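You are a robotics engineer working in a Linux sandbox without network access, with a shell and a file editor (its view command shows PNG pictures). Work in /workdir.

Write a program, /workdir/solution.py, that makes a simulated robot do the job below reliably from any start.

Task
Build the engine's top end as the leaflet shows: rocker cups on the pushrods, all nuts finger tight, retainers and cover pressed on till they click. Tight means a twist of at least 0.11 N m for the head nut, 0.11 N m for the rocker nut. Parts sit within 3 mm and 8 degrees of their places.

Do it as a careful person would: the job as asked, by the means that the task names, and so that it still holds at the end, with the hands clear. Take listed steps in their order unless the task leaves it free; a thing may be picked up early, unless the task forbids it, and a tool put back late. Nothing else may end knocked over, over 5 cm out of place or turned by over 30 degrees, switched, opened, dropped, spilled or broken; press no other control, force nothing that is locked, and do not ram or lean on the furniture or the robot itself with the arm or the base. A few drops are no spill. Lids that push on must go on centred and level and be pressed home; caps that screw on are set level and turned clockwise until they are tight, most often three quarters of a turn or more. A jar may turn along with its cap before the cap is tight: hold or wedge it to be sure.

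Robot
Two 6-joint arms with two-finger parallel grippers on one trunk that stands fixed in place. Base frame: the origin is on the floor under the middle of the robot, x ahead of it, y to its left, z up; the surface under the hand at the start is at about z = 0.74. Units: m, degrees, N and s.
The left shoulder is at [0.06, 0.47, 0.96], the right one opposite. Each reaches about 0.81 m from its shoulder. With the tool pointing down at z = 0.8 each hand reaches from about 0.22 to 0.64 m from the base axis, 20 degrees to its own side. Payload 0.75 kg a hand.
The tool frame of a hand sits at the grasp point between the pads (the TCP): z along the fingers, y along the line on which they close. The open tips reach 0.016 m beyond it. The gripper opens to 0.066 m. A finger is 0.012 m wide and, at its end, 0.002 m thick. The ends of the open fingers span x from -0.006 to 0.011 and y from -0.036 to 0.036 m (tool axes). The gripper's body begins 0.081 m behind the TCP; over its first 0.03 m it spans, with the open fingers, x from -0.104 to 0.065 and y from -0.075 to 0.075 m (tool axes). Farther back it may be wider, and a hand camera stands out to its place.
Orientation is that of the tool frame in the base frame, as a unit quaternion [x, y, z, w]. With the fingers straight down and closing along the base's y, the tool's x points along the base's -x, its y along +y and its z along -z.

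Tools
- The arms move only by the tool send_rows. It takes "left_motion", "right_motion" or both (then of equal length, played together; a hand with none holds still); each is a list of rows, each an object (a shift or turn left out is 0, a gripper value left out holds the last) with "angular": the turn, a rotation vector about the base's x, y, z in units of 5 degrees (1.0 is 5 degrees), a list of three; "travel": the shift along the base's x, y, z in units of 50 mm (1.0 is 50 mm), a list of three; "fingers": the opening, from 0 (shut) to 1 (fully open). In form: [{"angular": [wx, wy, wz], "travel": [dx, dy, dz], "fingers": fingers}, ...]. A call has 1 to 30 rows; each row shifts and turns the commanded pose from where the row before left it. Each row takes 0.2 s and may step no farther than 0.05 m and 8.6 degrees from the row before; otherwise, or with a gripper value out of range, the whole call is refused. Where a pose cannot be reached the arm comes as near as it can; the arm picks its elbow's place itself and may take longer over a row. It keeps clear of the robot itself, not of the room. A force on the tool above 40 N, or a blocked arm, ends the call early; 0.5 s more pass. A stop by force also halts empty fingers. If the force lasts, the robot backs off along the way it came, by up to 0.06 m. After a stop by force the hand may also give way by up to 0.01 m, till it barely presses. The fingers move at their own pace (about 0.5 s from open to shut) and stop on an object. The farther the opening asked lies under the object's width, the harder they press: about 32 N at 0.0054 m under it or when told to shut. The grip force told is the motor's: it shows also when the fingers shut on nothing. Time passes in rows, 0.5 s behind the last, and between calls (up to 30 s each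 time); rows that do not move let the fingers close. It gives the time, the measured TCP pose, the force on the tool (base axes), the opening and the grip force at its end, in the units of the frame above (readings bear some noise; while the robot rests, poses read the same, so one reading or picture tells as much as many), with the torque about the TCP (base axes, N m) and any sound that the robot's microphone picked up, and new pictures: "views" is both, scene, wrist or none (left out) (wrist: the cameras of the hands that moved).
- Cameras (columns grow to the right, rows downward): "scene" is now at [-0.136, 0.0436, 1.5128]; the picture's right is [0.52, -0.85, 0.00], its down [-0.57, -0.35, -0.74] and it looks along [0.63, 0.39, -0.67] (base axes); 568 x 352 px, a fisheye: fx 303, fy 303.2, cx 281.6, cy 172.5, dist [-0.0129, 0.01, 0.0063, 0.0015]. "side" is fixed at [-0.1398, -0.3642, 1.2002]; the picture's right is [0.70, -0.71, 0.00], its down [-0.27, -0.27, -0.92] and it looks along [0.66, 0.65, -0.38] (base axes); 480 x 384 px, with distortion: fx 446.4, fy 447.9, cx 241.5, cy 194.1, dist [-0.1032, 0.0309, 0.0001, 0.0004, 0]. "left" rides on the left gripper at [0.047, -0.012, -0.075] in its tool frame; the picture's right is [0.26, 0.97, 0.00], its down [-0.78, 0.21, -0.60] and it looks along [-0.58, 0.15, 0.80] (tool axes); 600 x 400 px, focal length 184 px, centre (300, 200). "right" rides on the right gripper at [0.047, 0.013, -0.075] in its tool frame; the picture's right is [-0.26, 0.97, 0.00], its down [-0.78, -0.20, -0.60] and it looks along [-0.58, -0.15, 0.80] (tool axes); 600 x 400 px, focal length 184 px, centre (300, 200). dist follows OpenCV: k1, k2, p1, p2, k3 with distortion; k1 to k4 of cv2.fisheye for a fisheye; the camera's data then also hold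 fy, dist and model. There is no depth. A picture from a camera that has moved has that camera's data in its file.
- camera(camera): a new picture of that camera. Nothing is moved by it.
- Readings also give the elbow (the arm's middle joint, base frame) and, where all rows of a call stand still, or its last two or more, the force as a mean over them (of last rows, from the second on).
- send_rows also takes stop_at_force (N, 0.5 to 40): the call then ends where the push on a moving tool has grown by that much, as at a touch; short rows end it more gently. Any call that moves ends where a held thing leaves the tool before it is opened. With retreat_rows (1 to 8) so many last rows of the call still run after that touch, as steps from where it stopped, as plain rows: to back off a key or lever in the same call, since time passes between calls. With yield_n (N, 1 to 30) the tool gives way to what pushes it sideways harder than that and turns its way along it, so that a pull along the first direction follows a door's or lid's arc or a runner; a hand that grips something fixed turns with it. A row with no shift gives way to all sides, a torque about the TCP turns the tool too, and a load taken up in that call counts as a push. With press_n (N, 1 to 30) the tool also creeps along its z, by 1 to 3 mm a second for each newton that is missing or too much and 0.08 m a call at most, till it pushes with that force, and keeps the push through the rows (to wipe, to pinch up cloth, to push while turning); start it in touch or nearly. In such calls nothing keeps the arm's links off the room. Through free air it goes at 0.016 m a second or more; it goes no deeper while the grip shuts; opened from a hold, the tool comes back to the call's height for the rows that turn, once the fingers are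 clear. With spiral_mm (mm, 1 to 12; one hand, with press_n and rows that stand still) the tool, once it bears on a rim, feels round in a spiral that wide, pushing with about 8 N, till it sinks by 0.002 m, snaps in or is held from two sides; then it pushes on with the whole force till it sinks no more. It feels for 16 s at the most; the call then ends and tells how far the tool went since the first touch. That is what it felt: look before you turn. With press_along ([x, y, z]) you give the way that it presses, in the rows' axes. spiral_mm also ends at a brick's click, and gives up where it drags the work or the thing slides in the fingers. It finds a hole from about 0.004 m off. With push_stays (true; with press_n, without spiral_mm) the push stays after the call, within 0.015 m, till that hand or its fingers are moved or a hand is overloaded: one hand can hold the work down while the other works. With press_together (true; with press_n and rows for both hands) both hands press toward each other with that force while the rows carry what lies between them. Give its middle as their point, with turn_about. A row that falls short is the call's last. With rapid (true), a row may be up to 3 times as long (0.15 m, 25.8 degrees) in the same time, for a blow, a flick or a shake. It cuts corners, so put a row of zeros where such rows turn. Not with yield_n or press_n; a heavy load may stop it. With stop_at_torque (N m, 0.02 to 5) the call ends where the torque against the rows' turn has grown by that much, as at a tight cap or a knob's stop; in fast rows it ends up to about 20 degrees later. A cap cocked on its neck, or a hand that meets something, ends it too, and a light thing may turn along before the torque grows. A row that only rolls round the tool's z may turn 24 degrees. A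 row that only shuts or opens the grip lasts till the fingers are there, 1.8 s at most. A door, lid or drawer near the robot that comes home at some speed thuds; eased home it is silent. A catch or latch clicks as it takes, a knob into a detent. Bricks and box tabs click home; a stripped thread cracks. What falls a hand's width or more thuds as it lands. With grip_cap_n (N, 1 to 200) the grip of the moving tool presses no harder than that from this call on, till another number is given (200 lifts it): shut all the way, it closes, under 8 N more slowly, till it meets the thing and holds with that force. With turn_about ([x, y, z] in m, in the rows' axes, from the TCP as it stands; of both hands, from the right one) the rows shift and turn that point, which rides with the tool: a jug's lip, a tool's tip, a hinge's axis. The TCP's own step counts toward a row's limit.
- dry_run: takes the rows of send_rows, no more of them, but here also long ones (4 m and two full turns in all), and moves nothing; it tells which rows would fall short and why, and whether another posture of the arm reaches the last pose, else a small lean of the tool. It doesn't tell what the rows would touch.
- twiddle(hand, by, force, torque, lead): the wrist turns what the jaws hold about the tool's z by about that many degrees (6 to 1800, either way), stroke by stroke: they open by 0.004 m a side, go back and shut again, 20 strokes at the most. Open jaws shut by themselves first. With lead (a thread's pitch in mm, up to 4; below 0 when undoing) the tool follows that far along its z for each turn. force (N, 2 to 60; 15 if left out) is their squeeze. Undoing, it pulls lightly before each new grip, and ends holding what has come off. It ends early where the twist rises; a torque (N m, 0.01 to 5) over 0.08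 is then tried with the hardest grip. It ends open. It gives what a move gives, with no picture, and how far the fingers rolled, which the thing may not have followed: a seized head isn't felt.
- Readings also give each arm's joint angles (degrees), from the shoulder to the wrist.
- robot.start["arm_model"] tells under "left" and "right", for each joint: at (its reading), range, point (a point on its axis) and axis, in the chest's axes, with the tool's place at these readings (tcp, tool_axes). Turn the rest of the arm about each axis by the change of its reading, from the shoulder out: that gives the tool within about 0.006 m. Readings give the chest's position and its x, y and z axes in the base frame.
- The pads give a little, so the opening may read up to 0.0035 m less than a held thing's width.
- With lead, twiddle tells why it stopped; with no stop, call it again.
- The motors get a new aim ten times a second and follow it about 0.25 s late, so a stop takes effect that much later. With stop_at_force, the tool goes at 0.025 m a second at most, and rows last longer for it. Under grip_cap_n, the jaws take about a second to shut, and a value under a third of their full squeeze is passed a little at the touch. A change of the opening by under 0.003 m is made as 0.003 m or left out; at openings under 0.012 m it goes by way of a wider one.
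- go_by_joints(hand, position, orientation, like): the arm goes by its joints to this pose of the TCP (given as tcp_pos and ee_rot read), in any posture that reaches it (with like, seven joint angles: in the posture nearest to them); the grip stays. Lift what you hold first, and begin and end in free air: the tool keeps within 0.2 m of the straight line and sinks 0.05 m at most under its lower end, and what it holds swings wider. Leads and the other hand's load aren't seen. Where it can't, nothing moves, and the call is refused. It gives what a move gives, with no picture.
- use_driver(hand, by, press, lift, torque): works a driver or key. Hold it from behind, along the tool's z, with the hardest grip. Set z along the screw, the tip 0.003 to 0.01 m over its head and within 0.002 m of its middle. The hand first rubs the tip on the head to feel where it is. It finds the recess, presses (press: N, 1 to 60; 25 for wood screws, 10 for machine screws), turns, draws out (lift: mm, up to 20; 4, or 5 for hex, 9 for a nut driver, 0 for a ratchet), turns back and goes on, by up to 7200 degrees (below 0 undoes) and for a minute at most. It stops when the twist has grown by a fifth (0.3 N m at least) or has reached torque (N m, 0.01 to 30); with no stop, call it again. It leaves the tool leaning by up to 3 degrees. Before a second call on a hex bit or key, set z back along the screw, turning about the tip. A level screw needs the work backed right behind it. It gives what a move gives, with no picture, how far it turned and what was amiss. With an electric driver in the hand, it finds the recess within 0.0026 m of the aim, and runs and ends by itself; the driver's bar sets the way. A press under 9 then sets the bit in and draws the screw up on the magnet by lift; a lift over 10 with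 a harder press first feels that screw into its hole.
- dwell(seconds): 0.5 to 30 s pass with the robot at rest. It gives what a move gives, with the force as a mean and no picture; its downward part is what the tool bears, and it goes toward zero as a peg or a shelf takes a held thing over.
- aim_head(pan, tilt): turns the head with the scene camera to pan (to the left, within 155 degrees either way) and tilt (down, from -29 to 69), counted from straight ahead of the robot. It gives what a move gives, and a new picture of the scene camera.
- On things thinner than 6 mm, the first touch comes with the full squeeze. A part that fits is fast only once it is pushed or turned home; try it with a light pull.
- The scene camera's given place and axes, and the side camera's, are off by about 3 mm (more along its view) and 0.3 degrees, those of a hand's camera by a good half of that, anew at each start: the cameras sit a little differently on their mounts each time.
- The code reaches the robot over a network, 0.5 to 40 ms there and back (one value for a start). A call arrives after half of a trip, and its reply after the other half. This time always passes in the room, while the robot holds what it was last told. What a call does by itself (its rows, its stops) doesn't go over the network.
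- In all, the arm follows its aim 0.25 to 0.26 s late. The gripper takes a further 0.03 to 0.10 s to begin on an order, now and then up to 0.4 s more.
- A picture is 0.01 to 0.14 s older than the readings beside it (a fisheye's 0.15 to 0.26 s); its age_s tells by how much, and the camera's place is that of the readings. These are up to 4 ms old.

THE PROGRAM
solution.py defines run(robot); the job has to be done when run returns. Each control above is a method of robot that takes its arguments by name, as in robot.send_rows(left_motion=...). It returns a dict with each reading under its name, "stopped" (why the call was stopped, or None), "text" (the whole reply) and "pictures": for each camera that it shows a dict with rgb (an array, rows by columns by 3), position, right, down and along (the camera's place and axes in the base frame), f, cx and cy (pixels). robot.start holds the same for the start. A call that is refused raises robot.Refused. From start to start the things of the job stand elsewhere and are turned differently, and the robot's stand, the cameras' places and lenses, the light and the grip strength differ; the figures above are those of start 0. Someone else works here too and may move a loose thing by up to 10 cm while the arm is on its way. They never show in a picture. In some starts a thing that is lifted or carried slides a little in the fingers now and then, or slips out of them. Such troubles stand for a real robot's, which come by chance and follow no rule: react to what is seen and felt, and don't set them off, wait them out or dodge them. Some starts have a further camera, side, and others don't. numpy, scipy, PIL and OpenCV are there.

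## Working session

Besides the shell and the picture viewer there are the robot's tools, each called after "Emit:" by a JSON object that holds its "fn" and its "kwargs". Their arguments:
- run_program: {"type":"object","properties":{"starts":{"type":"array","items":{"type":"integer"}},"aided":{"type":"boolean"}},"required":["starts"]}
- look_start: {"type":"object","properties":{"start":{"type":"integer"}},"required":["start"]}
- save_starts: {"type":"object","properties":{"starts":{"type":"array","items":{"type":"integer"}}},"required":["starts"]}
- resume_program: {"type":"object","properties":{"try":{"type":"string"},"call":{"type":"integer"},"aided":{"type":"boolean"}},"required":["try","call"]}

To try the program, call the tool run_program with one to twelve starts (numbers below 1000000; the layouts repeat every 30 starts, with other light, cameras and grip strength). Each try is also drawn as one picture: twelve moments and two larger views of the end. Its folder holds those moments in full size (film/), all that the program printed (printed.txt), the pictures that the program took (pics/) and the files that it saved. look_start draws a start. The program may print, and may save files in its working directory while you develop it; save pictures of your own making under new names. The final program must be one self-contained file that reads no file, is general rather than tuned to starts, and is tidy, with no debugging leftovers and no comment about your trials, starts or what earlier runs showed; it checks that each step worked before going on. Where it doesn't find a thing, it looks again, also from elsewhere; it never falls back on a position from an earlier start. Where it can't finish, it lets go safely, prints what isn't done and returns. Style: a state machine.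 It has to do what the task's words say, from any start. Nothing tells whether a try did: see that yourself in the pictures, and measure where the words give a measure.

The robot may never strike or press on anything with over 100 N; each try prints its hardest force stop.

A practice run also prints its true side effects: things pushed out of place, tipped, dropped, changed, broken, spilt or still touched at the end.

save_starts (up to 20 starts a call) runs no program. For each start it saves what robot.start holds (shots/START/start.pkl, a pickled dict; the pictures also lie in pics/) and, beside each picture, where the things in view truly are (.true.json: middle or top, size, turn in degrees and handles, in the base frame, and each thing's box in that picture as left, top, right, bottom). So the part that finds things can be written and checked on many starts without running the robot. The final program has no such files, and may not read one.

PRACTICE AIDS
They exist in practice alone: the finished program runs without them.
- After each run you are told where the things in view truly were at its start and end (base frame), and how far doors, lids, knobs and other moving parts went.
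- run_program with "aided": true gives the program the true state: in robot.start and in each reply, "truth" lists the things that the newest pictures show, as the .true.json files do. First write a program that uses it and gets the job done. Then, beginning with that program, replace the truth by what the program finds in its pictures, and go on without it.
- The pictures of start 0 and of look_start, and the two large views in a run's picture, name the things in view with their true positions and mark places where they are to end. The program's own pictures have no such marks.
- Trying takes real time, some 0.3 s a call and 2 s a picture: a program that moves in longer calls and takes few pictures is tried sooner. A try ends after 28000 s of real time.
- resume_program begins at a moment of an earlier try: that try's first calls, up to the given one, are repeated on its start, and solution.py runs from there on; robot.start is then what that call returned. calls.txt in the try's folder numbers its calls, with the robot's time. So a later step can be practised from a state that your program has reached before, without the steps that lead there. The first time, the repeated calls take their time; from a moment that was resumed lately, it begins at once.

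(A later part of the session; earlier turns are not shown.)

```bash
cd /workdir; cat src/c_parts.py src/d_vision.py
```

```text
# ------------------------------------------------------------------ the kit
# The engine's parts share their axes: x along the long side, y toward the pushrods, z up from the part's foot.

TABLE = 740.0
STUDS = [(-54, -43), (54, 43), (54, -43), (-54, 43)]
DOWEL_HOLES = [(-54, -10), (54, -10)]
VALVES = [(-21, -24), (21, -24)]
ROCKER_STUDS = [(-21, 0), (21, 0)]
PUSHROD_HOLES = [(-21, 26), (21, 26)]
DECK = 82.0
STUD = 40.7
HEAD = 31.6


def hexagon(radius):
    return [(radius * math.cos(i * math.pi / 3), radius * math.sin(i * math.pi / 3)) for i in range(6)]


def block_shape():
    """Its origin lies on the deck."""
    shape = Shape().solid(-62, 62, -52, 52, -75, 0).rectangle(-62, 62, -52, 52, 0, 4).ring(0, -15, 0, 28.1, 40)
    shape.solid(-68.9, 68.9, -57.8, 57.8, -63, -9.5).rectangle(-68.9, 68.9, -57.8, 57.8, -9.5, 4)
    shape.solid(-88.8, 88.8, -74.2, 74.2, -DECK, -74.9).rectangle(-88.8, 88.8, -74.2, 74.2, -74.9, 5)
    for x, y in STUDS:
        shape.rod(x, y, 3.7, 0, STUD).ring(math.copysign(79.3, x), math.copysign(64.3, y), -69.9, 4.7)
    for x, y in DOWEL_HOLES:
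        shape.ring(x, y, 0, 5.2)
    for x, y in PUSHROD_HOLES:
        shape.ring(x, y, 0, 3.7)
    return shape


def gasket_shape():
    shape = Shape().rectangle(-62, 62, -52, 52, 2).ring(0, -15, 2, 27.5, 40)
    shape.solid(-62, 62, 12.5, 52, 0, 2).solid(-62, 62, -52, -42.5, 0, 2)
    shape.solid(-62, -27.5, -52, 52, 0, 2).solid(27.5, 62, -52, 52, 0, 2)
    for holes, radius in ((STUDS, 4.7), (DOWEL_HOLES, 5.4), (PUSHROD_HOLES, 4.95)):
        for x, y in holes:
            shape.ring(x, y, 2, radius)
    return shape


def head_shape():
    top = Shape().solid(-68.8, 68.8, -57.8, 57.8, -HEAD + 2, -0.55).rectangle(-68.8, 68.8, -57.8, 57.8, -0.55, 4)
    top.solid(-62, 62, -52, 52, -HEAD, 0).solid(-11, 11, -66, -57, -27, -5)
    top.solid(-34, 34, -40, 40, 0, 5.9).rectangle(-34, 34, -40, 40, 5.9).box(-27.5, 27.5, -7.45, 7.45, 5.9, 25, foot=False)
    for holes, z, radius in ((STUDS, 0, 4.5), (DOWEL_HOLES, 0, 5.3), (PUSHROD_HOLES, 5.9, 3.6)):
        for x, y in holes:
            top.ring(x, y, z, radius)
    for x, y in ROCKER_STUDS:
        top.rod(x, y, 5.9, 25, 41.5).rod(x, y, 2.75, 41.5, 57.4)
    for x, y in VALVES:
        top.rod(x, y, 6.05, 5.9, 12.6, foot=True).rod(x, y, 2.65, 12.6, 37.7)
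    return Shape().add(top, flat(z=HEAD))


def nut_shape(radius, bore, height, flange=0.0):
    shape = Shape().path(hexagon(radius), height, 2).path(hexagon(bore), height, 2)
    shape.cylinders.append((0, 0, radius * 0.87, 0, height))
    for x, y in hexagon(radius):
        shape.line((x, y, 2 if flange else 0), (x, y, height), 2)
    return shape.ring(0, 0, 0.8, flange, 20) if flange else shape.path(hexagon(radius), 0, 2)


def rocker_shape():
    shape = Shape().ring(0, 0, 12, 3.15).ring(0, 0, 12, 7.45, 20).ring(0, 25.1, 12, 7.4, 16).ring(0, 25.1, 15, 3.9)
    for side in (-1, 1):
        for z in (0, 12):
            shape.line((side * 6.4, -6, z), (side * 3.5, -30.9, z), 2).line((side * 6.4, 6, z), (side * 6.1, 21, z), 2)
    shape.line((-3.5, -30.9, 12), (3.5, -30.9, 12), 2)
    shape.cylinders += [(0, 0, 7.4, 0, 12), (0, 25.1, 7.4, 0, 12), (0, 25.1, 3.9, 0, 15)]
    return shape.solid(-3.5, 3.5, -30.9, 0, 0, 12).solid(-4.8, 4.8, -18, 0, 0, 12).solid(-6.1, 6.1, -7, 25, 0, 12)


def tray_shape():
    """Its origin lies on the board, in the middle of the row of head nuts."""
    shape = Shape().rectangle(-120.6, 126.5, -29.4, 207, 0, 6).solid(-120.6, 126.5, -29.4, 207, -10, 0)
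    return shape.box(8, 113, 159.7, 200, 0, 34.7, 4).box(-111.8, -12, 159.4, 197, 0, 7, 4, foot=False)


def leaflet_shape():
    """Its origin lies in the middle of the lower edge; it leans back toward y."""
    shape = Shape()
    corners = [(-210, 0, 0), (210, 0, 0), (210, 145, 262), (-210, 145, 262)]
    for a, b in zip(corners, corners[1:] + corners[:1]):
        shape.line(a, b, 8)
    shape.boxes.append((frame((0, 75, 129), spin((math.atan2(262, 145), 0, 0))), np.array([210, 150, 0.5])))
    return shape


def disc(radius, z, inner=0.0):
    """Points spread over a level disc or ring."""
    i = np.arange(24)
    r = np.sqrt(inner ** 2 + (radius ** 2 - inner ** 2) * (i + 0.5) / 24)
    return np.c_[r * np.cos(2.4 * i), r * np.sin(2.4 * i), 0 * r + z]


class Kind:
    """A sort of thing: how it looks, and how the fingers take it."""

    def __init__(self, name, shape, height, period=None, rest=0.0, tints=(), width=0.0, closings=None,
                 at=(0.0, 0.0), low=0.0, pinch=(3.3, 15.0), spare=12.0, force=200):
        self.name, self.shape, self.height = name, shape, height
        self.skin = shape.skin()
        self.period = period and period * DEG    # the turn after which it looks the same; None if it is round
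        self.rest = rest                         # height of its origin over the table, where it is laid out
        self.tints = tints                       # colour, points that show it, weight
        self.width = width                       # between the pads
        self.closings = closings                 # headings of the line on which the fingers close; None for any
        self.at = np.array([*at, 0.0])           # the middle of the grip, seen from above
        self.low = low                           # how far over its origin the fingertips stay
        self.pinch = np.array([pinch[0], 0.0, pinch[1]])    # the point of the tool that comes over or on that middle
        self.spare = spare                       # the fingers come this much wider than the part
        self.force = force


BLOCK = Kind("block", block_shape(), STUD, 360, DECK, [("metal", disc(50, 0), 1), ("blue", disc(95, -75, 70), 4)])
TRAY = Kind("tray", tray_shape(), 35, 360, 10, [("wood", disc(115, 0), 1)], at=(3, 89))
LEAFLET = Kind("leaflet", leaflet_shape(), 262, 360, 0, [("paper", disc(60, 40) * (2.5, 0.3, 1), 1)])
GASKET = Kind("gasket", gasket_shape(), 2, 360, 14, [("copper", disc(55, 2), 1)],
              39.5, (90, 270), (0, 32.25), -3.5, (3.0, 12.0), 9.0, 14)
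CYLINDER_HEAD = Kind("head", head_shape(), 89, 360, 0, [("metal", disc(60, HEAD), 1), ("table", disc(110, 0, 90), 0.5)],
                     14.9, (90, 270), low=HEAD + 8, pinch=(1.5, 8.0), spare=11.0)
COVER = Kind("cover", Shape().box(-38, 38, -44, 44, 0, 74).rod(0, 0, 14, 74, 88.8, foot=True), 88.8, 180, 0,
             [("red", disc(40, 55), 1)], 28, low=75.5, pinch=(2.0, 10.0), spare=16.0)
DOWEL = Kind("dowel", Shape().rod(0, 0, 4.9, 0, 20, foot=True), 20, width=10, low=11)
HEAD_NUT = Kind("head nut", nut_shape(7.4, 4.8, 22, 8.7), 22, 60, width=13, closings=range(30, 360, 60), low=7, pinch=(0.0, 8.0))
SPRING = Kind("spring", Shape().rod(0, 0, 9.5, 0, 21, foot=True).ring(0, 0, 21, 7.7, 20), 22, width=19.5, low=9, pinch=(2.5, 10.0))
RETAINER = Kind("retainer", Shape().rod(0, 0, 9.9, 0, 7.8, foot=True).ring(0, 0, 7.8, 3.5), 8, width=19.8, low=1.8)
PUSHROD = Kind("pushrod", Shape().rod(0, 0, 2.9, 0, 109, foot=True, step=3), 109, width=6, low=85, pinch=(3.0, 7.0), spare=14.0)
ROCKER = Kind("rocker", rocker_shape(), 15, 360, width=14.9, closings=(0, 180), low=2.5, pinch=(3.0, 12.0), spare=11.0)
ROCKER_NUT = Kind("rocker nut", nut_shape(7.95, 3.55, 14), 14, 60, width=13.8, closings=range(30, 360, 60), low=3, pinch=(0.0, 10.0))

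TRAY_PLACES = {
    DOWEL: [(-87, 180), (-37, 180)],
    HEAD_NUT: [(-87, 0), (-29, 0), (29, 0), (87, 0)],
    SPRING: [(-87, 120), (-37, 120)],
    RETAINER: [(-87, 60), (-37, 60)],
    PUSHROD: [(33, 180), (88, 180)],
    ROCKER: [(23, 90.7), (68, 90.7)],
    ROCKER_NUT: [(110, 60), (110, 120)],
}

# ------------------------------------------------------------------ the hand (tool frame)

OPEN = 66.0
TIP = 15.6
TIP_CORNERS = np.array([(-1.5, 0, TIP), (8.2, 0, TIP)])


def finger_section(z):
    """Back and front of a finger at z, and where its inner and outer face lie beyond half the gap."""
    up = TIP - z
    return -1.5 - 0.35 * up, 8.2 + 0.207 * up, 0.0, 2.2 + 0.42 * up


def finger_points(levels):
    sections = [(finger_section(z), z) for z in levels]
    return np.array([(x, y, z) for (back, front, inner, outer), z in sections
                     for x in np.linspace(back, front, 4) for y in (inner, outer)])


FINGER = finger_points((TIP, 12, 8, 4, 0, -5, -10, -16, -22, -29, -36, -44, -55))
KNUCKLE = np.array([(x, y, z) for y in (5, 16, 27) for x, z in
                    ((22, -43), (28, -45), (32, -52), (31, -59), (26, -64), (26, -70), (-27, -70), (-27, -55))], float)
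BODY = np.r_[np.mgrid[-104:66:13, -75:76:15, -81:-80].reshape(3, -1).T,
             np.array([(x, y, z) for z in (-110, -150, -190) for x in (-104, -50, 10, 65) for y in (-75, 0, 75)]),
             np.array([(x, y, z) for x, z in ((35, -70), (48, -66), (62, -62), (72, -80)) for y in (-34, -12, 10)])]


def both_sides(points, gap):
    return [(points + (0, gap / 2, 0)) * (1, side, 1) for side in (-1, 1)]


def hand_points(gap):
    """Points all over the hand, and the room that each of them stands for."""
    points = np.concatenate(both_sides(FINGER, gap) + both_sides(KNUCKLE, gap) + [BODY])
    return points, np.interp(points[:, 2], (-70, -36, 0), (10, 3, 0))


def finger_shape(gap):
    """The edges of the fingers that the hand's camera sees against the room."""
    shape = Shape()
    for side in (-1, 1):
        y = gap / 2
        shape.line((-1.5, side * y, TIP), (8.2, side * y, TIP), 1.5)
        shape.line((-1.5, side * y, TIP), (-19.2, side * (y + 4.75), -35), 2.5)
        shape.line((8.2, side * (y + 2.2), TIP), (16.0, side * (y + 18.05), -22), 2.5)
    return shape


def pointing(yaw, tilt=0.0, roll=0.0):
    """Tool axes with the fingers down, the camera looking toward yaw, and the fingers leaning that way by tilt."""
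    return spin(yaw * UP) @ spin((0, -tilt, 0)) @ spin((roll, 0, 0)) @ np.diag([-1.0, 1.0, -1.0])

# ------------------------------------------------------------------ seeing


# Log ratios against the table: red to green, brightness, blue to green; and how much they scatter.
TINTS = {
    "table": ((0.0, -0.1, 0.0), (0.06, 0.35, 0.05)),
    "copper": ((0.5, 0.0, -0.25), (0.12, 0.3, 0.09)),
    "metal": ((0.11, 0.1, 0.14), (0.07, 0.3, 0.05)),
    "wood": ((0.24, 0.38, -0.13), (0.08, 0.25, 0.07)),
    "red": ((1.0, -0.6, 0.06), (0.25, 0.4, 0.12)),
    "blue": ((-0.12, -0.25, 0.44), (0.13, 0.35, 0.12)),
    "paper": ((0.07, 0.65, 0.16), (0.07, 0.13, 0.06)),
    "dark": ((0.2, -0.9, 0.16), (0.1, 0.3, 0.07)),
}


def sample(image, where):
    """Values of an image at an array of (column, row) places."""
    grid = np.ascontiguousarray(where, np.float32).reshape(len(where), -1, 2)
    values = cv2.remap(image, grid, None, cv2.INTER_LINEAR, borderMode=cv2.BORDER_CONSTANT)
    return values.reshape(where.shape[:-1] + image.shape[2:])


class Fit:
    """Where a shape was found: its pose in the camera's frame, and how well it fits."""

    def __init__(self, pose, offset, spread, support, length):
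        self.pose = pose
        self.offset = offset      # from the guess, in sigmas
        self.spread = spread      # covariance of the offset
        self.support = support    # share of the visible outline that the picture bears out
        self.length = length      # of the visible outline, in pixels


class Picture:
    def __init__(self, data):
        self.rgb = np.asarray(data["rgb"])
        self.focal = np.array([data["f"], data.get("fy", data["f"])], float)
        self.centre = np.array([data["cx"], data["cy"]], float) - 0.5
        self.fisheye = np.array(data["dist"], float) if data.get("model") == "fisheye" else None
        axes = Rotation.from_matrix(np.array([data["right"], data["down"], data["along"]]).T).as_matrix()
        self.pose = frame(np.array(data["position"]) * 1000, axes)
        self.free = np.zeros(self.rgb.shape[:2], np.uint8)
        self.free[2:-2, 2:-2] = 1
        self.colour = cv2.GaussianBlur(self.rgb.astype(np.float32), (0, 0), 0.6)
        self.du = cv2.Scharr(self.colour, cv2.CV_32F, 1, 0, scale=1 / 32)
        self.dv = cv2.Scharr(self.colour, cv2.CV_32F, 0, 1, scale=1 / 32)
        uu, vv, uv = (self.du ** 2).sum(2), (self.dv ** 2).sum(2), (self.du * self.dv).sum(2)
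        self.faint = max(3.0, 2.5 * float(np.sqrt(np.percentile(uu + vv, 40))))
        self.grain = np.dstack([uu - vv, 2 * uv]) / (uu + vv + 4 * self.faint ** 2)[..., None]

    def project(self, points):
        z = np.maximum(points[..., 2:], 1.0)
        xy = points[..., :2] / z
        if self.fisheye is not None:
            r = np.maximum(norm(xy, axis=-1, keepdims=True), 1e-9)
            t = np.arctan(r)
            xy = xy / r * t * np.polyval(np.r_[self.fisheye[::-1], 1], t * t)
        return xy * self.focal + self.centre

    def is_free(self, pixels):
        return sample(self.free, np.round(pixels)[:, None])[:, 0] > 0

    def cover(self, points, margin=2):
        """Takes the convex body round these points out of the picture's use."""
        corners = np.round(np.clip(self.project(points), -4000, 4000)).astype(np.int32)
        hull = cv2.convexHull(corners)
        cv2.fillConvexPoly(self.free, hull, 0)
        cv2.polylines(self.free, [hull], True, 0, 2 * margin)

    def outline(self, shape, pose, screens=()):
        """The visible contour points of a shape at pose: their places, their directions, and their pixel lengths."""
        eye = inverse(pose)[:3, 3]
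        points, directions, lengths = shape.contour(eye)
        seen = carry(pose, points)
        pixels = self.project(seen)
        keep = np.flatnonzero((seen[:, 2] > 15) & (lengths > 0) & self.is_free(pixels))
        if len(keep):
            keep = keep[~shape.hides(eye, points[keep])]
        for screen, place in screens:
            back = inverse(place)
            keep = keep[~screen.hides(back[:3, 3], carry(back, seen[keep]), 0.8)]
        ahead = self.project(carry(pose, points[keep] + directions[keep] * 0.1))
        return points[keep], directions[keep], norm(ahead - pixels[keep], axis=1) * 10 * lengths[keep]

    def linearise(self, pose, points, directions, motions):
        """Pixels, normals there, and how the pixels move with each of the motions."""
        pixels = self.project(carry(pose, points))
        along = self.project(carry(pose, points + directions * 0.1)) - pixels
        normals = along[:, ::-1] * (1, -1) / (norm(along, axis=1, keepdims=True) + 1e-9)
        flow = [(self.project(carry(pose, points + 1e-3 * (m[:3] + np.cross(m[3:], points)))) - pixels) * 1e3 for m in motions.T]
        return pixels, normals, np.stack(flow, 2)

    def nearest_edges(self, pixels, normals, reach):
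        """For each pixel: how far along its normal the likeliest edge lies, and how clear that is (0 to 1)."""
        steps = np.arange(-reach - 0.5, reach + 0.6, 0.5)
        where = pixels[:, None] + steps[:, None] * normals[:, None]
        du, dv = sample(self.du, where), sample(self.dv, where)
        nu, nv = normals[:, 0, None, None], normals[:, 1, None, None]
        across, along = norm(du * nu + dv * nv, axis=2), norm(du * nv - dv * nu, axis=2)
        before, here, after = across[:, :-2], across[:, 1:-1], across[:, 2:]
        clear = np.maximum(here ** 2 - 3 * along[:, 1:-1] ** 2, 0) / (here ** 2 + 2 * self.faint ** 2)
        clear *= (here >= before) & (here > after)
        place = steps[1:-1] + np.clip(0.25 * (after - before) / (2 * here - before - after + 1e-6), -0.25, 0.25)
        best = (clear * here ** 0.3 * np.exp(-(place / reach) ** 2)).argmax(1)
        rows = np.arange(len(pixels))
        return place[rows, best], clear[rows, best]

    def refine(self, shape, guess, motions, offset, screens=(), reaches=(3.0, 2.5, 2.0, 1.5)):
        """Draws the shape on to the edges near it."""
        for i, reach in enumerate(reaches):
            pose = moved(guess, motions @ offset)
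            if i % 2 == 0:
                points, directions, lengths = self.outline(shape, pose, screens)
                if len(points) < 6:
                    return Fit(pose, offset, np.eye(len(offset)), 0.0, 0.0)
                share = np.minimum(lengths, 4.0)
            pixels, normals, flow = self.linearise(pose, points, directions, motions)
            slope = np.einsum("ni,nik->nk", normals, flow)
            gap, clear = self.nearest_edges(pixels, normals, reach)
            step = np.zeros(len(offset))
            for width in (0.7 * reach, 0.45 * reach, 0.35 * reach):
                weight = share * clear / (1 + ((gap - slope @ step) / width) ** 2) ** 2
                sureness = (slope.T * weight) @ slope + np.eye(len(offset))
                step = np.linalg.solve(sureness, slope.T @ (weight * gap) - offset)
            offset = offset + step
        support = share @ (np.minimum(1.5 * clear, 1) * np.exp(-(gap - slope @ step) ** 2)) / share.sum()
        return Fit(moved(guess, motions @ offset), offset, np.linalg.inv(sureness), support, share.sum())

    def candidates(self, shape, guess, motions, screens, count):
        """Offsets, within three sigma of the guess, at which the shape's outline runs with the picture's edges."""
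        points, directions, lengths = self.outline(shape, guess, screens)
        if len(points) < 6:
            return []
        pick = np.linspace(0, len(points) - 1, min(len(points), 260)).astype(int)
        share = np.minimum(lengths[pick], 4.0)
        share /= share.sum()
        pixels, normals, flow = self.linearise(guess, points[pick], directions[pick], motions)
        doubled = np.c_[normals[:, 0] ** 2 - normals[:, 1] ** 2, 2 * normals[:, 0] * normals[:, 1]] * share[:, None]
        slope = np.einsum("ni,nik->nk", normals, flow)
        sizes, ways = np.linalg.eigh((slope.T * share) @ slope)
        sizes, ways = np.sqrt(np.maximum(sizes[::-1], 1e-9)), ways[:, ::-1]
        grain = cv2.GaussianBlur(self.grain * self.free[..., None], (0, 0), 0.8)
        beam = np.zeros((1, len(sizes)))
        for i in np.flatnonzero(sizes > 0.4):
            n = min(int(3 * sizes[i] / 1.2), 24)
            steps = np.linspace(-3, 3, 2 * n + 1) if n else np.zeros(1)
            beam = (beam[:, None] + steps[:, None] * ways[:, i]).reshape(-1, len(sizes))
            beam = beam[norm(beam, axis=1) < 3.8]
            if i:
                where = pixels + np.einsum("nik,bk->bni", flow, beam, optimize=True)
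                score = (sample(grain, where) * doubled).sum((1, 2)) - 0.003 * (beam ** 2).sum(1)
                beam = beam[np.argsort(-score)[:150]]
        chosen = []
        for offset in beam:
            if len(chosen) < count and all(norm((offset - c) @ ways * sizes) > 2.2 for c in chosen):
                chosen.append(offset)
        return chosen

    def fit(self, shape, guess, motions, screens=(), count=4):
        """The best pose of a shape near a guess; motions are the one-sigma ways in which the guess may be wrong."""
        offsets = [np.zeros(motions.shape[1])] + self.candidates(shape, guess, motions, screens, count)
        fits = [self.refine(shape, guess, motions, offset, screens) for offset in offsets]
        best = max(fits, key=lambda f: f.support - 0.003 * f.offset @ f.offset)
        return self.refine(shape, guess, motions, best.offset, screens, (2.0, 1.5))


    def tints(self, table):
        """For each colour in TINTS, how likely each pixel is to show it; table lists points that lie mostly on the table."""
        level = np.log(self.colour + 12)
        tint = level - level[..., 1:2] * (1, 0, 1)
        pixels = self.project(table)
        seen = sample(tint, pixels[self.is_free(pixels)][:, None])[:, 0]
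        green = seen[:, 0] + seen[:, 2]
        tint -= np.median(seen[(green < np.percentile(green, 60)) & (seen[:, 0] < np.percentile(seen[:, 0], 50))], axis=0)
        odds = {name: np.exp(-0.5 * (((tint - middle) / width) ** 2).sum(2)) for name, (middle, width) in TINTS.items()}
        total = sum(odds.values()) + 0.02
        return {name: (value / total).astype(np.float32) for name, value in odds.items()}

    def sweep(self, shape, camera, guess, span, step, yaws, screens=(), count=3):
        """Upright poses round a guess at which the shape's outline runs best with the picture's edges."""
        shifts = np.mgrid[-span:span + 0.1:step, -span:span + 0.1:step, 0:1].reshape(3, -1).T
        grain = cv2.GaussianBlur(self.grain * self.free[..., None], (0, 0), 0.8)
        back, found = inverse(camera), []
        for yaw in yaws:
            pose = frame(guess[:3, 3], spin(yaw * UP) @ guess[:3, :3])
            points, directions, lengths = self.outline(shape, back @ pose, screens)
            if len(points) < 6:
                continue
            pick = np.linspace(0, len(points) - 1, min(len(points), 200)).astype(int)
            _, normals, _ = self.linearise(back @ pose, points[pick], directions[pick], np.eye(6)[:, :1])
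            share = np.minimum(lengths[pick], 4.0)
            doubled = np.c_[normals[:, 0] ** 2 - normals[:, 1] ** 2, 2 * normals[:, 0] * normals[:, 1]] * share[:, None]
            where = self.project(carry(back @ pose, points[pick]) + (shifts @ back[:3, :3].T)[:, None])
            score = (sample(grain, where) * doubled).sum((1, 2)) / share.sum()
            found.append((score.max(), frame(pose[:3, 3] + shifts[score.argmax()], pose[:3, :3])))
        return [pose for _, pose in sorted(found, key=lambda f: -f[0])[:count]]
```

```bash
cd /workdir; cat src/e_arm.py src/f_world.py
```

```text
# ------------------------------------------------------------------ the arm

MOVING = [0, 1, 3, 4, 5, 6]
WRIST = 200.0    # from the wrist's middle to the grasp point
REACH = 596.0    # from the shoulder to the wrist, short of a straight elbow


class Chain:
    """The joints of the left arm, as the robot describes them."""

    def __init__(self, start):
        model = start["arm_model"]["left"]
        chest = frame(np.array(start["chest position"]) * 1000)
        self.rest = np.radians(model["at"])[MOVING]
        self.limits = np.radians(model["range"])[MOVING]
        self.points = carry(chest, np.array(model["point"])[MOVING] * 1000)
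        self.axes = np.array([unit(model["axis"][j]) for j in MOVING])
        self.tool = chest @ frame(np.array(model["tcp"]) * 1000, Rotation.from_matrix(np.array(model["tool_axes"]).T).as_matrix())
        self.shoulder = self.points[1]

    def forward(self, q):
        """The tool's pose, and the motion that each joint gives it (base frame, about the grasp point)."""
        turn, shift, points, axes = np.eye(3), np.zeros(3), np.zeros((6, 3)), np.zeros((6, 3))
        for j in range(6):
            points[j], axes[j] = turn @ self.points[j] + shift, turn @ self.axes[j]
            turn = turn @ spin(self.axes[j] * (q[j] - self.rest[j]))
            shift = points[j] - turn @ self.points[j]
        pose = frame(shift, turn) @ self.tool
        return pose, np.c_[np.cross(axes, pose[:3, 3] - points), axes].T

    def pose(self, q):
        return self.forward(q)[0]

    def loads(self, q):
        """How hard the hand's weight turns each joint: the lever, in units of 0.3 m."""
        pose, motions = self.forward(q)
        return -(motions[2] + np.cross(motions[3:].T, -120 * pose[:3, 2])[:, 2]) / 300

    def seed(self, pose):
        """Joint angles with the elbow up that bring the tool near to pose."""
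        away = pose[:3, 3] - WRIST * pose[:3, 2] - self.shoulder
        bearing = math.atan2(away[1], away[0])
        bend = math.acos(min(norm(away) / 606, 0.99))
        rise = math.atan2(away[2], norm(away[:2]))
        facing = math.atan2(-pose[0, 1], pose[1, 1])
        return np.array([-bearing, 78.7 * DEG - bend - rise, 11.3 * DEG + 2 * bend, 0, 90 * DEG + rise - bend, wrap(facing - bearing)])


class Stiction:
    """How far the aim of each joint must lead before the joint follows; learnt from every free move."""

    def __init__(self):
        self.terms = np.zeros((6, 4))    # sag, sag by load, friction, friction by load
        self.terms[:, 0] = np.radians([0, -0.2, -0.1, 0, 0, 0])
        self.terms[:, 1] = np.radians([0, -0.7, -0.4, 0, 0, 0])
        self.terms[:, 2] = np.radians([0.25, 0.5, 0.4, 0.4, 0.35, 0.3])
        self.terms[:, 3] = np.radians([0, 0.5, 0.4, 0, 0, 0])
        self.spread = np.tile(np.diag(np.radians([0.3, 0.4, 0.2, 0.25]) ** 2), (6, 1, 1))

    @staticmethod
    def features(loads, ways):
        return np.c_[np.ones(6), loads, ways, ways * abs(loads)]

    def lead(self, loads, ways):
        return (self.features(loads, ways) * self.terms).sum(1)

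    def doubt(self, degrees):
        self.spread[:, 0, 0] += np.radians(degrees) ** 2

    def learn(self, loads, ways, leads):
        self.spread += np.diag(np.radians([0.04, 0.005, 0.02, 0.005]) ** 2)
        for j, feature in enumerate(self.features(loads, ways)):
            if ways[j]:
                gain = self.spread[j] @ feature / (feature @ self.spread[j] @ feature + (0.15 * DEG) ** 2)
                self.terms[j] += gain * (leads[j] - feature @ self.terms[j])
                self.spread[j] -= np.outer(gain, feature @ self.spread[j])


class Arm:
    """Moves the left arm by its joint angles, leading each joint's aim through its friction."""

    def __init__(self, robot):
        self.robot = robot
        self.chain = Chain(robot.start)
        self.stiction = Stiction()
        self.take(robot.start)
        self.aim = self.q.copy()
        self.opening = OPEN
        self.aim_known = False

    def take(self, reply):
        """Notes a reply; the rounded joint angles are sharpened with the tool's pose."""
        q = np.radians(reply["left_joint angles"])[MOVING]
        read = frame(np.array(reply["left_tcp_pos"]) * 1000, Rotation.from_quat(reply["left_ee_rot"]).as_matrix())
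        pose, motions = self.chain.forward(q)
        weights = np.r_[np.full(3, 1 / 0.06), np.full(3, 1 / (0.06 * DEG))]
        slope = np.r_[motions * weights[:, None], np.eye(6) / (0.04 * DEG)]
        self.q = q + np.linalg.lstsq(slope, np.r_[difference(read, pose) * weights, np.zeros(6)], rcond=None)[0]
        self.reply = reply
        self.gap = reply["left_finger_gap"] * 1000
        return reply

    def rows(self, aims):
        rows, last = [], self.chain.pose(self.aim)
        for aim in aims:
            step = difference(self.chain.pose(aim), last)
            parts = int(max(norm(step[:3]) / 46, norm(step[3:]) / (8 * DEG))) + 1
            for share in np.arange(1, parts + 1) / parts:
                pose = self.chain.pose(self.aim + share * (aim - self.aim))
                step, last = difference(pose, last), pose
                rows.append({"travel": (step[:3] / 50).tolist(), "angular": (step[3:] / (5 * DEG)).tolist()})
            self.aim = aim
        return rows

    def send(self, rows, look=False, **options):
        for first in range(0, len(rows), 30):
            views = "wrist" if look and first + 30 >= len(rows) else "none"
            reply = self.take(self.robot.send_rows(left_motion=rows[first:first + 30], views=views, **options))
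            if reply["stopped"] or "out of reach" in reply["text"]:
                self.lose_aim()
                return False
        return True

    def lose_aim(self):
        """After a call in which the robot changed the aim by itself."""
        self.aim = self.q + self.stiction.lead(self.chain.loads(self.q), np.zeros(6))
        self.aim_known = False

    def fix_aim(self):
        """Tells the robot the aim outright; for free air only."""
        pose = self.chain.pose(self.aim)
        self.take(self.robot.go_by_joints(hand="left", position=(pose[:3, 3] / 1000).tolist(),
                                          orientation=Rotation.from_matrix(pose[:3, :3]).as_quat().tolist(),
                                          like=np.insert(np.degrees(self.q), 2, 0.0).tolist()))
        self.aim_known = True

    def follow(self, path, opening=None, look=False, free=True):
        """Runs through a list of joint angles, one for each row. Tells whether the call ran to its end."""
        before, ways, aims = self.q, np.zeros(6), []
        path = np.array(path)
        for i, (q, step) in enumerate(zip(path, np.diff(np.r_[[self.q], path], axis=0))):
            ways = np.where(abs(step) > 1e-5, np.sign(step), ways)
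            if i == 0:
                aims.append(self.q + self.stiction.lead(self.chain.loads(self.q), 0.8 * ways))
            aims.append(q + self.stiction.lead(self.chain.loads(q), ways))
        rows = self.rows(aims) + [{}]
        if opening is not None:
            rows[0]["fingers"], self.opening = opening / OPEN, opening
        done = self.send(rows, look)
        if done and free and self.aim_known:
            turned = ((self.q - np.r_[[before], path]) * ways).max(0) > 0.15 * DEG
            asked = ((path[-1] - np.r_[[before], path]) * ways).max(0) > 0.3 * DEG
            self.stiction.learn(self.chain.loads(self.q), ways * (turned | asked), self.aim - self.q)
        return done

    def fingers(self, opening, look=False, **options):
        self.opening = opening
        return self.send([{"fingers": opening / OPEN}], look, **options)
# ------------------------------------------------------------------ where things are, and where the hand truly is

OFFSETS, SAGS, DRIFT, FLANGE, MOUNT = (slice(6 * i, 6 * i + 6) for i in range(5))
DRIFT_SIZE = np.radians([0.08, 0.08, 0.1, 0.2, 0.2, 0.25])
HAND = "hand"


class Thing:
    def __init__(self, kind, pose, parent, slot):
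        self.kind = kind
        self.pose = pose          # in its parent's frame
        self.parent = parent      # a thing, HAND, or None for the room
        self.slot = slot          # of its pose's error in the filter
        self.watched = False      # fitted by itself, not as a piece of its parent
        self.shape = kind.shape
        self.support = None       # in the newest picture; None if it was hardly in view


class World:
    """A Kalman filter over the errors of the arm's readings, the camera's mount and the poses of all things."""

    def __init__(self, chain, start):
        self.chain = chain
        tool = frame(np.array(start["left_tcp_pos"]) * 1000, Rotation.from_quat(start["left_ee_rot"]).as_matrix())
        self.mount = inverse(tool) @ Picture(start["pictures"]["left"]).pose
        self.flange = np.eye(4)
        self.errors = np.zeros(18)
        self.spread = np.diag(np.r_[np.radians([1.2, 0.6, 0.8, 3.5, 2.5, 2.5]), np.radians([0.01, 0.3, 0.3, 0.6, 0.6, 0.01]), DRIFT_SIZE,
                                    0.5, 0.5, 0.5, np.radians([0.3, 0.3, 0.3]), 1, 1, 3, np.radians([0.12, 0.12, 0.12])] ** 2)
        self.things = []
        self.q = chain.rest

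    def angle_errors(self, q):
        return self.errors[OFFSETS] + self.errors[SAGS] * self.chain.loads(q) + self.errors[DRIFT]

    def true_angles(self, q):
        return q + self.angle_errors(q)

    def tool(self, q=None):
        return self.chain.pose(self.true_angles(self.q if q is None else q)) @ self.flange

    def solve(self, pose, q=None):
        """The joint readings at which the tool truly has this pose, or None if there are none."""
        wanted = pose @ inverse(self.flange)
        if norm(wanted[:3, 3] - WRIST * wanted[:3, 2] - self.chain.shoulder) > REACH + 7:
            return None
        q = self.chain.seed(wanted) if q is None else self.true_angles(q)
        for _ in range(20):
            reached, motions = self.chain.forward(q)
            step = np.linalg.solve(motions, difference(wanted, reached))
            q = q + step * min(1.0, 0.4 / (abs(step).max() + 1e-12))
            if abs(step).max() < 1e-4:
                q = q - self.angle_errors(q - self.angle_errors(q))
                inside = (q > self.chain.limits[:, 0] + 0.1).all() and (q < self.chain.limits[:, 1] - 0.1).all()
                return q if inside and q[2] > 18 * DEG else None
        return None

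    def arm_is_at(self, q):
        """The part of the arm's error that no model explains fades as the arm moves on, and new error grows."""
        keep = np.ones(len(self.spread))
        keep[DRIFT] = math.exp(-norm((q - self.q) * (1, 1, 1, 0.6, 0.6, 0.4)) / (30 * DEG) - 0.004)
        self.errors[DRIFT] *= keep[DRIFT]
        self.spread *= np.outer(keep, keep)
        self.spread[DRIFT, DRIFT] += np.diag((1 - keep[DRIFT] ** 2) * DRIFT_SIZE ** 2)
        self.q = q

    def add(self, kind, pose, parent=None):
        size = len(self.spread)
        self.spread = np.pad(self.spread, (0, 6))
        self.things.append(Thing(kind, pose, parent, slice(size, size + 6)))
        return self.things[-1]

    def loosen(self, thing, motions):
        self.spread[thing.slot, thing.slot] += motions @ motions.T

    def put(self, thing, parent, pose, motions):
        """Forgets where a thing was."""
        thing.parent, thing.pose = parent, pose
        self.spread[thing.slot, :] = self.spread[:, thing.slot] = 0
        self.loosen(thing, motions)

    def pose(self, thing):
        if thing is None:
            return np.eye(4)
        return self.tool() if thing == HAND else self.pose(thing.parent) @ thing.pose

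    def slopes(self, thing):
        """How each unknown of the filter moves a thing (base frame, about its origin)."""
        if thing is None:
            return np.zeros((6, len(self.spread)))
        if thing != HAND:
            slopes = self.slopes(thing.parent)
            slopes[:, thing.slot] += adjoint(self.pose(thing))
            return slopes
        pose, motions = self.chain.forward(self.true_angles(self.q))
        slopes = self.slopes(None)
        slopes[:, OFFSETS] = slopes[:, DRIFT] = adjoint(frame(pose[:3, 3])) @ motions
        slopes[:, SAGS] = slopes[:, OFFSETS] * self.chain.loads(self.q)
        slopes[:, FLANGE] = adjoint(pose @ self.flange)
        return slopes

    def hand_over(self, thing, parent):
        """From now on the thing goes with another parent."""
        pose = self.pose(thing)
        change = np.eye(len(self.spread))
        change[thing.slot] = adjoint(inverse(pose)) @ (self.slopes(thing) - self.slopes(parent))
        self.spread = change @ self.spread @ change.T
        thing.parent, thing.pose = parent, inverse(self.pose(parent)) @ pose

    def correct(self, change):
        self.errors += change[:18]
        self.flange, self.mount = moved(self.flange, change[FLANGE]), moved(self.mount, change[MOUNT])
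        for thing in self.things:
            thing.pose = moved(thing.pose, change[thing.slot])

    def tell(self, slopes, misses, sigmas):
        """Takes in what is known without a picture: slopes times the unknowns should come to misses."""
        gain = self.spread @ slopes.T @ np.linalg.inv(slopes @ self.spread @ slopes.T + np.diag(np.square(sigmas)))
        self.correct(gain @ misses)
        self.spread -= gain @ slopes @ self.spread

    def family(self, thing):
        """The shape of a thing with all that is fitted along with it."""
        shape = Shape().add(thing.shape)
        for child in self.things:
            if child.parent is thing and not child.watched:
                shape.add(self.family(child), child.pose)
        return shape

    def camera(self):
        return self.tool() @ self.mount

    def observe(self, picture, thing, shape, screens=(), least=0.45, blur=(0.12, 0.06), count=4):
        """Fits a thing in a picture of the hand's camera, and learns from it if the picture bears it out."""
        pose, camera = self.pose(thing), self.camera()
        slopes = self.slopes(thing) - self.slopes(HAND)
        slopes[:, MOUNT] -= adjoint(camera)
        slopes = adjoint(inverse(pose)) @ slopes
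        floor = slack(*blur, inverse(pose) @ self.tool()) if thing is None else slack(*blur)
        motions = np.linalg.cholesky(slopes @ self.spread @ slopes.T + floor @ floor.T)
        fit = picture.fit(shape, inverse(camera) @ pose, motions, screens, count)
        if fit.support > least:
            gain = self.spread @ slopes.T @ np.linalg.inv(motions).T
            self.correct(gain @ fit.offset)
            self.spread -= gain @ (np.eye(6) - fit.spread) @ gain.T
            self.spread = (self.spread + self.spread.T) / 2
        return fit

    def mask_fingers(self, picture, gap):
        for points in both_sides(FINGER, gap) + both_sides(KNUCKLE, gap):
            picture.cover(carry(inverse(self.mount), points))

    def study(self, picture, gap):
        """Fits all watched things in a picture of the hand's camera, the best seen first."""
        self.mask_fingers(picture, gap)
        shapes = {thing: self.family(thing) for thing in self.things if thing.watched}

        def screens(thing):
            back = inverse(self.camera())
            return [(shape, back @ self.pose(other)) for other, shape in shapes.items() if other is not thing]

        back = inverse(self.camera())
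        lengths = {thing: np.minimum(picture.outline(shape, back @ self.pose(thing), screens(thing))[2], 4).sum()
                   for thing, shape in shapes.items()}
        for thing in sorted(shapes, key=lambda t: -lengths[t]):
            wanted = lengths[thing] > (150 if thing.kind.tints else 25)
            thing.support = self.observe(picture, thing, shapes[thing], screens(thing)).support if wanted else None
```

```bash
cd /workdir; cat src/g_find.py src/h_hand.py src/i_survey.py src/j_plan.py
```

```text
# ------------------------------------------------------------------ finding the big things from afar

WORK_AREA = np.mgrid[120:860:8.0, -350:950:8.0, TABLE:TABLE + 1].reshape(3, -1).T


def table_places(picture, camera, tints):
    """The places of the work area that lie within the outline of the table's top."""
    green = sample(tints["table"], picture.project(carry(inverse(camera), WORK_AREA))[:, None])[:, 0] > 0.6
    grid = green.reshape(len(np.unique(WORK_AREA[:, 0])), -1).astype(np.uint8)
    grid = cv2.morphologyEx(grid, cv2.MORPH_OPEN, np.ones((4, 4), np.uint8))
    if not grid.any():
        return WORK_AREA
    cv2.fillConvexPoly(grid, cv2.convexHull(cv2.findNonZero(grid)), 1)
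    return WORK_AREA[cv2.erode(grid, np.ones((5, 5), np.uint8)).ravel() > 0]


def colour_peaks(picture, camera, tints, kind, places, count):
    """The places, out of a list, round which the picture shows the colours of a kind of thing."""
    back, score = inverse(camera), np.zeros(len(places))
    for name, points, weight in kind.tints:
        where = picture.project(carry(back, places[:, None] + points + kind.rest * UP))
        score += weight * sample(tints[name] * picture.free, where).mean(1)
    peaks = []
    while len(peaks) < count and score.max() > 0.2:
        peaks.append((places[score.argmax()] + kind.rest * UP, score.max()))
        score[norm(places - places[score.argmax()], axis=1) < 45] = 0
    return peaks


def find_from_afar(picture, camera, tints, kind, shape, screens, places):
    """The pose of a big thing that stands somewhere on the table, and how well the picture bears it out."""
    back, best = inverse(camera), (None, 0.0)
    centred = Shape().add(shape, flat(*-kind.at[:2] * (kind is TRAY)))
    peaks = colour_peaks(picture, camera, tints, kind, places, 3)
    for place, score in peaks:
        if score < 0.7 * peaks[0][1]:
            break
        size = np.ptp(shape.edges[:, :2], axis=0).max()
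        yaws = np.arange(-120 * DEG, -60 * DEG, 0.03) if kind is LEAFLET else np.arange(0, kind.period, 14 / size)
        for pose in picture.sweep(centred, camera, frame(place), 150 if kind is LEAFLET else 0.1 * size + 12, 3 + size / 150, yaws, screens, 6):
            fit = picture.fit(centred, back @ pose, slack((3, 3, 1), (0, 0, 3)), screens, 1)
            if fit.support > best[1]:
                pose = camera @ fit.pose @ flat(*-kind.at[:2] * (kind is TRAY))
                best = flat(*pose[:2, 3], TABLE + kind.rest, heading(pose)), fit.support
    return best
# ------------------------------------------------------------------ moving the hand among the things


class Trouble(Exception):
    """A step did not work out."""


class Room:
    """All that the hand may run into."""

    def __init__(self, world, without=()):
        self.items = [(thing.kind.shape, inverse(world.pose(thing)), norm(thing.kind.skin, axis=1).max())
                      for thing in world.things if thing.parent != HAND and thing not in without]

    def clearance(self, points, sizes=0.0, enough=30.0):
        sizes = np.broadcast_to(sizes, len(points))
        least = min(enough, (points[:, 2] - TABLE - sizes).min())
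        for shape, back, radius in self.items:
            local = carry(back, points)
            near = norm(local, axis=1) - sizes < radius + least
            if near.any():
                least = min(least, (shape.distance(local[near]) - sizes[near]).min())
        return least


class Hand:
    """The left hand: it goes to true poses, and looks."""

    def __init__(self, robot):
        self.robot = robot
        self.arm = Arm(robot)
        self.world = World(self.arm.chain, robot.start)
        self.picture = None

    @property
    def held(self):
        return next((thing for thing in self.world.things if thing.parent == HAND), None)

    def note(self, look):
        """Takes in the arm's newest reply."""
        self.world.arm_is_at(self.arm.q)
        if look:
            data = self.arm.reply.get("pictures", {}).get("left") or self.robot.camera(camera="left")["pictures"]["left"]
            self.picture = Picture(data)
            self.world.study(self.picture, self.arm.gap)

    def follow(self, path, opening=None, look=False, free=True):
        done = self.arm.follow(path, opening, look, free)
        self.note(look)
        return done

    def fingers(self, opening, look=False, **options):
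        self.arm.fingers(opening, look, **options)
        self.note(look)

    def straight_path(self, start, goal, q, step):
        change = difference(goal, start)
        count = int(max(norm(change[:3]) / step, norm(change[3:]) / (6 * DEG))) + 1
        path = []
        for share in np.arange(1, count + 1) / count:
            q = self.world.solve(nudged(start, share * change), q)
            if q is None:
                return None
            path.append(q)
        return path

    def line(self, goal, step=8.0, point=(0, 0, TIP), still=0.7, **options):
        """Goes straight to goal. Wrist joints that would turn by less than `still` degrees stay at rest, since they
        move in jerks; the arm's big joints then bring the given point of the tool to its place."""
        world, now = self.world, self.arm.q
        path = self.straight_path(world.tool(), goal, now, step)
        if path is None:
            raise Trouble("a pose is out of reach")
        resting = abs(path[-1] - now) < np.radians([0, 0, 0, still, still, still])
        for q in path:
            wanted = carry(world.tool(q), point)
            q[resting] = now[resting]
            for _ in range(2):
                pose, motions = world.chain.forward(world.true_angles(q))
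                place = carry(pose @ world.flange, point)
                slope = motions[:3, :3] + np.cross(motions[3:, :3].T, place - pose[:3, 3]).T
                q[:3] += np.linalg.solve(slope.T @ slope + 25 * np.eye(3), slope.T @ (wanted - place))
        path = np.array(path)
        idle = abs(path - now).max(0) < 0.025 * DEG
        path[:, idle] = now[idle]
        return self.follow(path, **options)

    def drawn_in(self, pose):
        """The pose, drawn toward the shoulder as far as it takes to reach it."""
        away = pose[:3, 3] - WRIST * pose[:3, 2] - self.world.chain.shoulder
        allowed = math.sqrt(max((REACH - 16) ** 2 - away[2] ** 2, 0))
        return frame(pose[:3, 3] - unit(away * (1, 1, 0)) * max(0.0, norm(away[:2]) - allowed), pose[:3, :3])

    def body(self, gap):
        points, sizes = hand_points(gap)
        if self.held:
            skin = carry(self.held.pose, self.held.kind.skin)
            points, sizes = np.r_[points, skin], np.r_[sizes, np.zeros(len(skin))]
        return points, sizes

    def travel(self, goal, opening=None, look=True):
        """Goes to goal over everything: up, across and down, no higher than it has to."""
        world, room = self.world, Room(self.world)
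        start, first, last = world.tool(), self.arm.q, world.solve(goal)
        if last is None:
            raise Trouble("a pose is out of reach")
        points, sizes = self.body(max(self.arm.gap, opening or 0))

        def clearance(q):
            return room.clearance(carry(world.tool(q), points), sizes)

        ends, best = (clearance(first), clearance(last)), (-1e9, None)
        low, high = sorted((start[2, 3], goal[2, 3]))
        for level in [low] + list(np.arange(high, max(high, TABLE + 340) + 1, 20)):
            corners = [first]
            for pose, q in ((start, first), (goal, last)):
                corners.append(world.solve(self.drawn_in(raised(pose, level - pose[2, 3])), q) if level > pose[2, 3] + 1 else q)
            if any(q is None for q in corners):
                continue
            path, way = self.timed(corners + [last])
            wanted = np.minimum(18, np.minimum(ends[0] - 1.5 + 0.25 * way, ends[1] - 1.5 + 0.25 * (way[-1] - way)))
            spare = min(clearance(q) - need for q, need in zip(path, wanted))
            if spare > best[0]:
                best = spare, path
            if spare > 0:
                break
        if best[0] < -12:
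            raise Trouble("there is no free way")
        if not self.follow(best[1], opening, look):
            raise Trouble("the arm was stopped on its way")

    def timed(self, corners):
        """Rows through a list of joint angles, slow at the corners; and the way covered at each row."""
        path, way = [], [0.0]
        for a, b in zip(corners, corners[1:]):
            change = difference(self.world.chain.pose(b), self.world.chain.pose(a))
            length = max(norm(change[:3]), 4.0 * abs(b - a).max() / DEG)
            if length > 0.5:
                count = int(length / 24 + 2.2)
                shares = (1 - np.cos(np.arange(1, count + 1) * math.pi / count)) / 2
                path += [a + share * (b - a) for share in shares]
                way += list(way[-1] + shares * length)
        return (path, np.array(way[1:])) if path else ([corners[-1]], np.zeros(1))
# ------------------------------------------------------------------ the first look round

RIGHT_REST = (300.0, -400.0, 1060.0)
LOOKOUT = frame((290, 500, 1080), pointing(0))


class Survey:
    """Finds the kit with the head's camera, and then gauges the arm against it with the hand's camera."""

    def __init__(self, robot, hand):
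        self.robot, self.hand, self.world = robot, hand, hand.world

    def clear_view(self):
        start, arm = self.robot.start, self.hand.arm
        shift = np.array(RIGHT_REST) - np.array(start["right_tcp_pos"]) * 1000
        count = int(norm(shift) / 30) + 1
        rise = [{"travel": [0, 0, max(shift[2], 0) / 200]}] * 4
        shift[2] = min(shift[2], 0)
        arm.take(self.robot.send_rows(right_motion=rise + [{"travel": (shift / count / 50).tolist()}] * count, views="none"))
        arm.fix_aim()
        self.hand.note(False)
        self.hand.follow(self.hand.timed([arm.q, self.world.solve(LOOKOUT)])[0], OPEN)

    def scene(self, pan=28.0, tilt=48.0):
        picture = Picture(self.robot.aim_head(pan=pan, tilt=tilt)["pictures"]["scene"])
        tints = picture.tints(carry(inverse(picture.pose), WORK_AREA[abs(WORK_AREA[:, :2] - (450, 350)).max(1) < 220]))
        return picture, tints, table_places(picture, picture.pose, tints)

    def find_kit(self):
        world, kit = self.world, {}
        for kind in (BLOCK, TRAY, GASKET, COVER, LEAFLET, CYLINDER_HEAD):
            kit[kind] = [world.add(kind, np.eye(4))]
        for kind, places in TRAY_PLACES.items():
            kit[kind] = [world.add(kind, flat(x, y), kit[TRAY][0]) for x, y in places]
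        missing, found = [kit[kind][0] for kind in kit if kind.tints], []
        for pan, tilt in ((28, 48), (40, 52), (15, 44)):
            picture, tints, places = self.scene(pan, tilt)
            for thing in list(missing):
                for other in found:
                    picture.cover(carry(inverse(picture.pose) @ other.pose, other.kind.skin), 1)
                pose, support = find_from_afar(picture, picture.pose, tints, thing.kind, world.family(thing), (), places)
                if support > 0.3:
                    world.put(thing, None, pose, slack((6, 6, 1), (0.1, 0.1, 1.5)))
                    thing.watched = thing.kind is not LEAFLET
                    found.append(thing)
                    missing.remove(thing)
            if not missing:
                return kit
        for thing in missing:
            if thing.kind is not LEAFLET:
                raise Trouble(f"the {thing.kind.name} is nowhere to be seen")
            world.things.remove(thing)
        return kit

    def gauge_camera(self):
        """Sees where the fingers are in the hand's picture."""
        world = self.world
        picture = Picture(self.robot.camera(camera="left")["pictures"]["left"])
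        world.observe(picture, HAND, finger_shape(self.hand.arm.gap), least=0.3)

    def gauge_arm(self, kit):
        world, hand = self.world, self.hand
        block, tray = world.pose(kit[BLOCK][0])[:3, 3], carry(world.pose(kit[TRAY][0]), (0, 60, 0))
        hand.travel(frame((block[0] - 30, block[1], TABLE + 300), pointing(0)), look=False)
        picture = Picture(self.robot.camera(camera="left")["pictures"]["left"])
        world.mask_fingers(picture, hand.arm.gap)
        everything = Shape()
        for thing in world.things:
            if thing.watched:
                everything.add(world.family(thing), world.pose(thing))
        world.observe(picture, None, everything, least=0.25, blur=(4, 0.5), count=10)
        world.study(picture, hand.arm.gap)
# ------------------------------------------------------------------ choosing grips

HOVER = 40.0


def grip_pose(kind, pose, axes, rake=0.0):
    """The tool's pose for taking a thing at pose; with rake, the thing lies that far off the middle of the fingers."""
    tool = frame(carry(pose, kind.at) - axes @ (kind.pinch + (0, rake, 0)), axes)
    lowest = carry(tool, np.concatenate(both_sides(TIP_CORNERS, kind.width + 2 * abs(rake))))[:, 2].min()
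    return raised(tool, pose[2, 3] + kind.low - lowest)


def reach(world, tool):
    return norm(tool[:3, 3] - WRIST * tool[:3, 2] - world.chain.shoulder)


def stance_cost(world, room, tool, opening, rise):
    """How awkward it is to come down by `rise` to this pose of the tool; None if it cannot be done."""
    if max(reach(world, tool), reach(world, raised(tool, rise))) > REACH + 8:
        return None
    q, above = world.solve(tool), world.solve(raised(tool, rise))
    if q is None or above is None or min(q[2], above[2]) < 30 * DEG or abs(q[4]) < 10 * DEG:
        return None
    points, sizes = hand_points(opening)
    clear = [room.clearance(carry(raised(tool, height), points), sizes, 10) for height in (0, 6, 18)]
    if min(clear) < -1.5:
        return None
    return (3 * max(0.0, 1 - min(clear)) + 0.4 * max(0.0, 7 - min(clear[1:])) + (q[5] / (80 * DEG)) ** 2
            + (q[3] / (50 * DEG)) ** 2 + max(0.0, 45 - q[2] / DEG) / 10)


class Grip:
    def __init__(self, thing, yaw, tilt, roll, rake):
        self.kind, self.yaw, self.tilt, self.roll, self.rake = thing.kind, yaw, tilt, roll, rake
        self.opening = min(OPEN, thing.kind.width + thing.kind.spare + 2 * abs(rake))

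    def tool(self, pose):
        """Round things are gripped at a yaw in the room, all others at a yaw of their own."""
        yaw = self.yaw + (heading(pose) if self.kind.closings else 0.0)
        return grip_pose(self.kind, pose, pointing(yaw, self.tilt, self.roll), self.rake)


def choose_grip(world, thing, tilts, target=None, rise=HOVER):
    """The handiest grip on a thing; if a target is given, the same grip must serve there too."""
    kind, pose, room = thing.kind, world.pose(thing), Room(world, [thing])
    yaws = np.radians([c - 90 for c in kind.closings] if kind.closings else range(-180, 180, 12))
    best = (math.inf, None)
    for rake, roll in ((0, 0), (9, 0), (-9, 0), (18, 0), (-18, 0), (18, 8), (-18, -8), (18, -8), (-18, 8)):
        for tilt in tilts:
            for yaw in yaws:
                cost = abs(tilt) / 8 + abs(rake) / 3 + abs(roll)
                grip = Grip(thing, yaw, tilt * DEG, roll * DEG, rake)
                stances = [grip.tool(pose)] + ([] if target is None else [target @ inverse(pose) @ grip.tool(pose)])
                for tool, opening in zip(stances, (grip.opening, kind.width + 8)):
                    more = stance_cost(world, room, tool, opening, rise) if cost < best[0] else None
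                    cost = math.inf if more is None else cost + more
                if cost < best[0]:
                    best = cost, grip
        if kind is not ROCKER:
            break
    return best[1]
```

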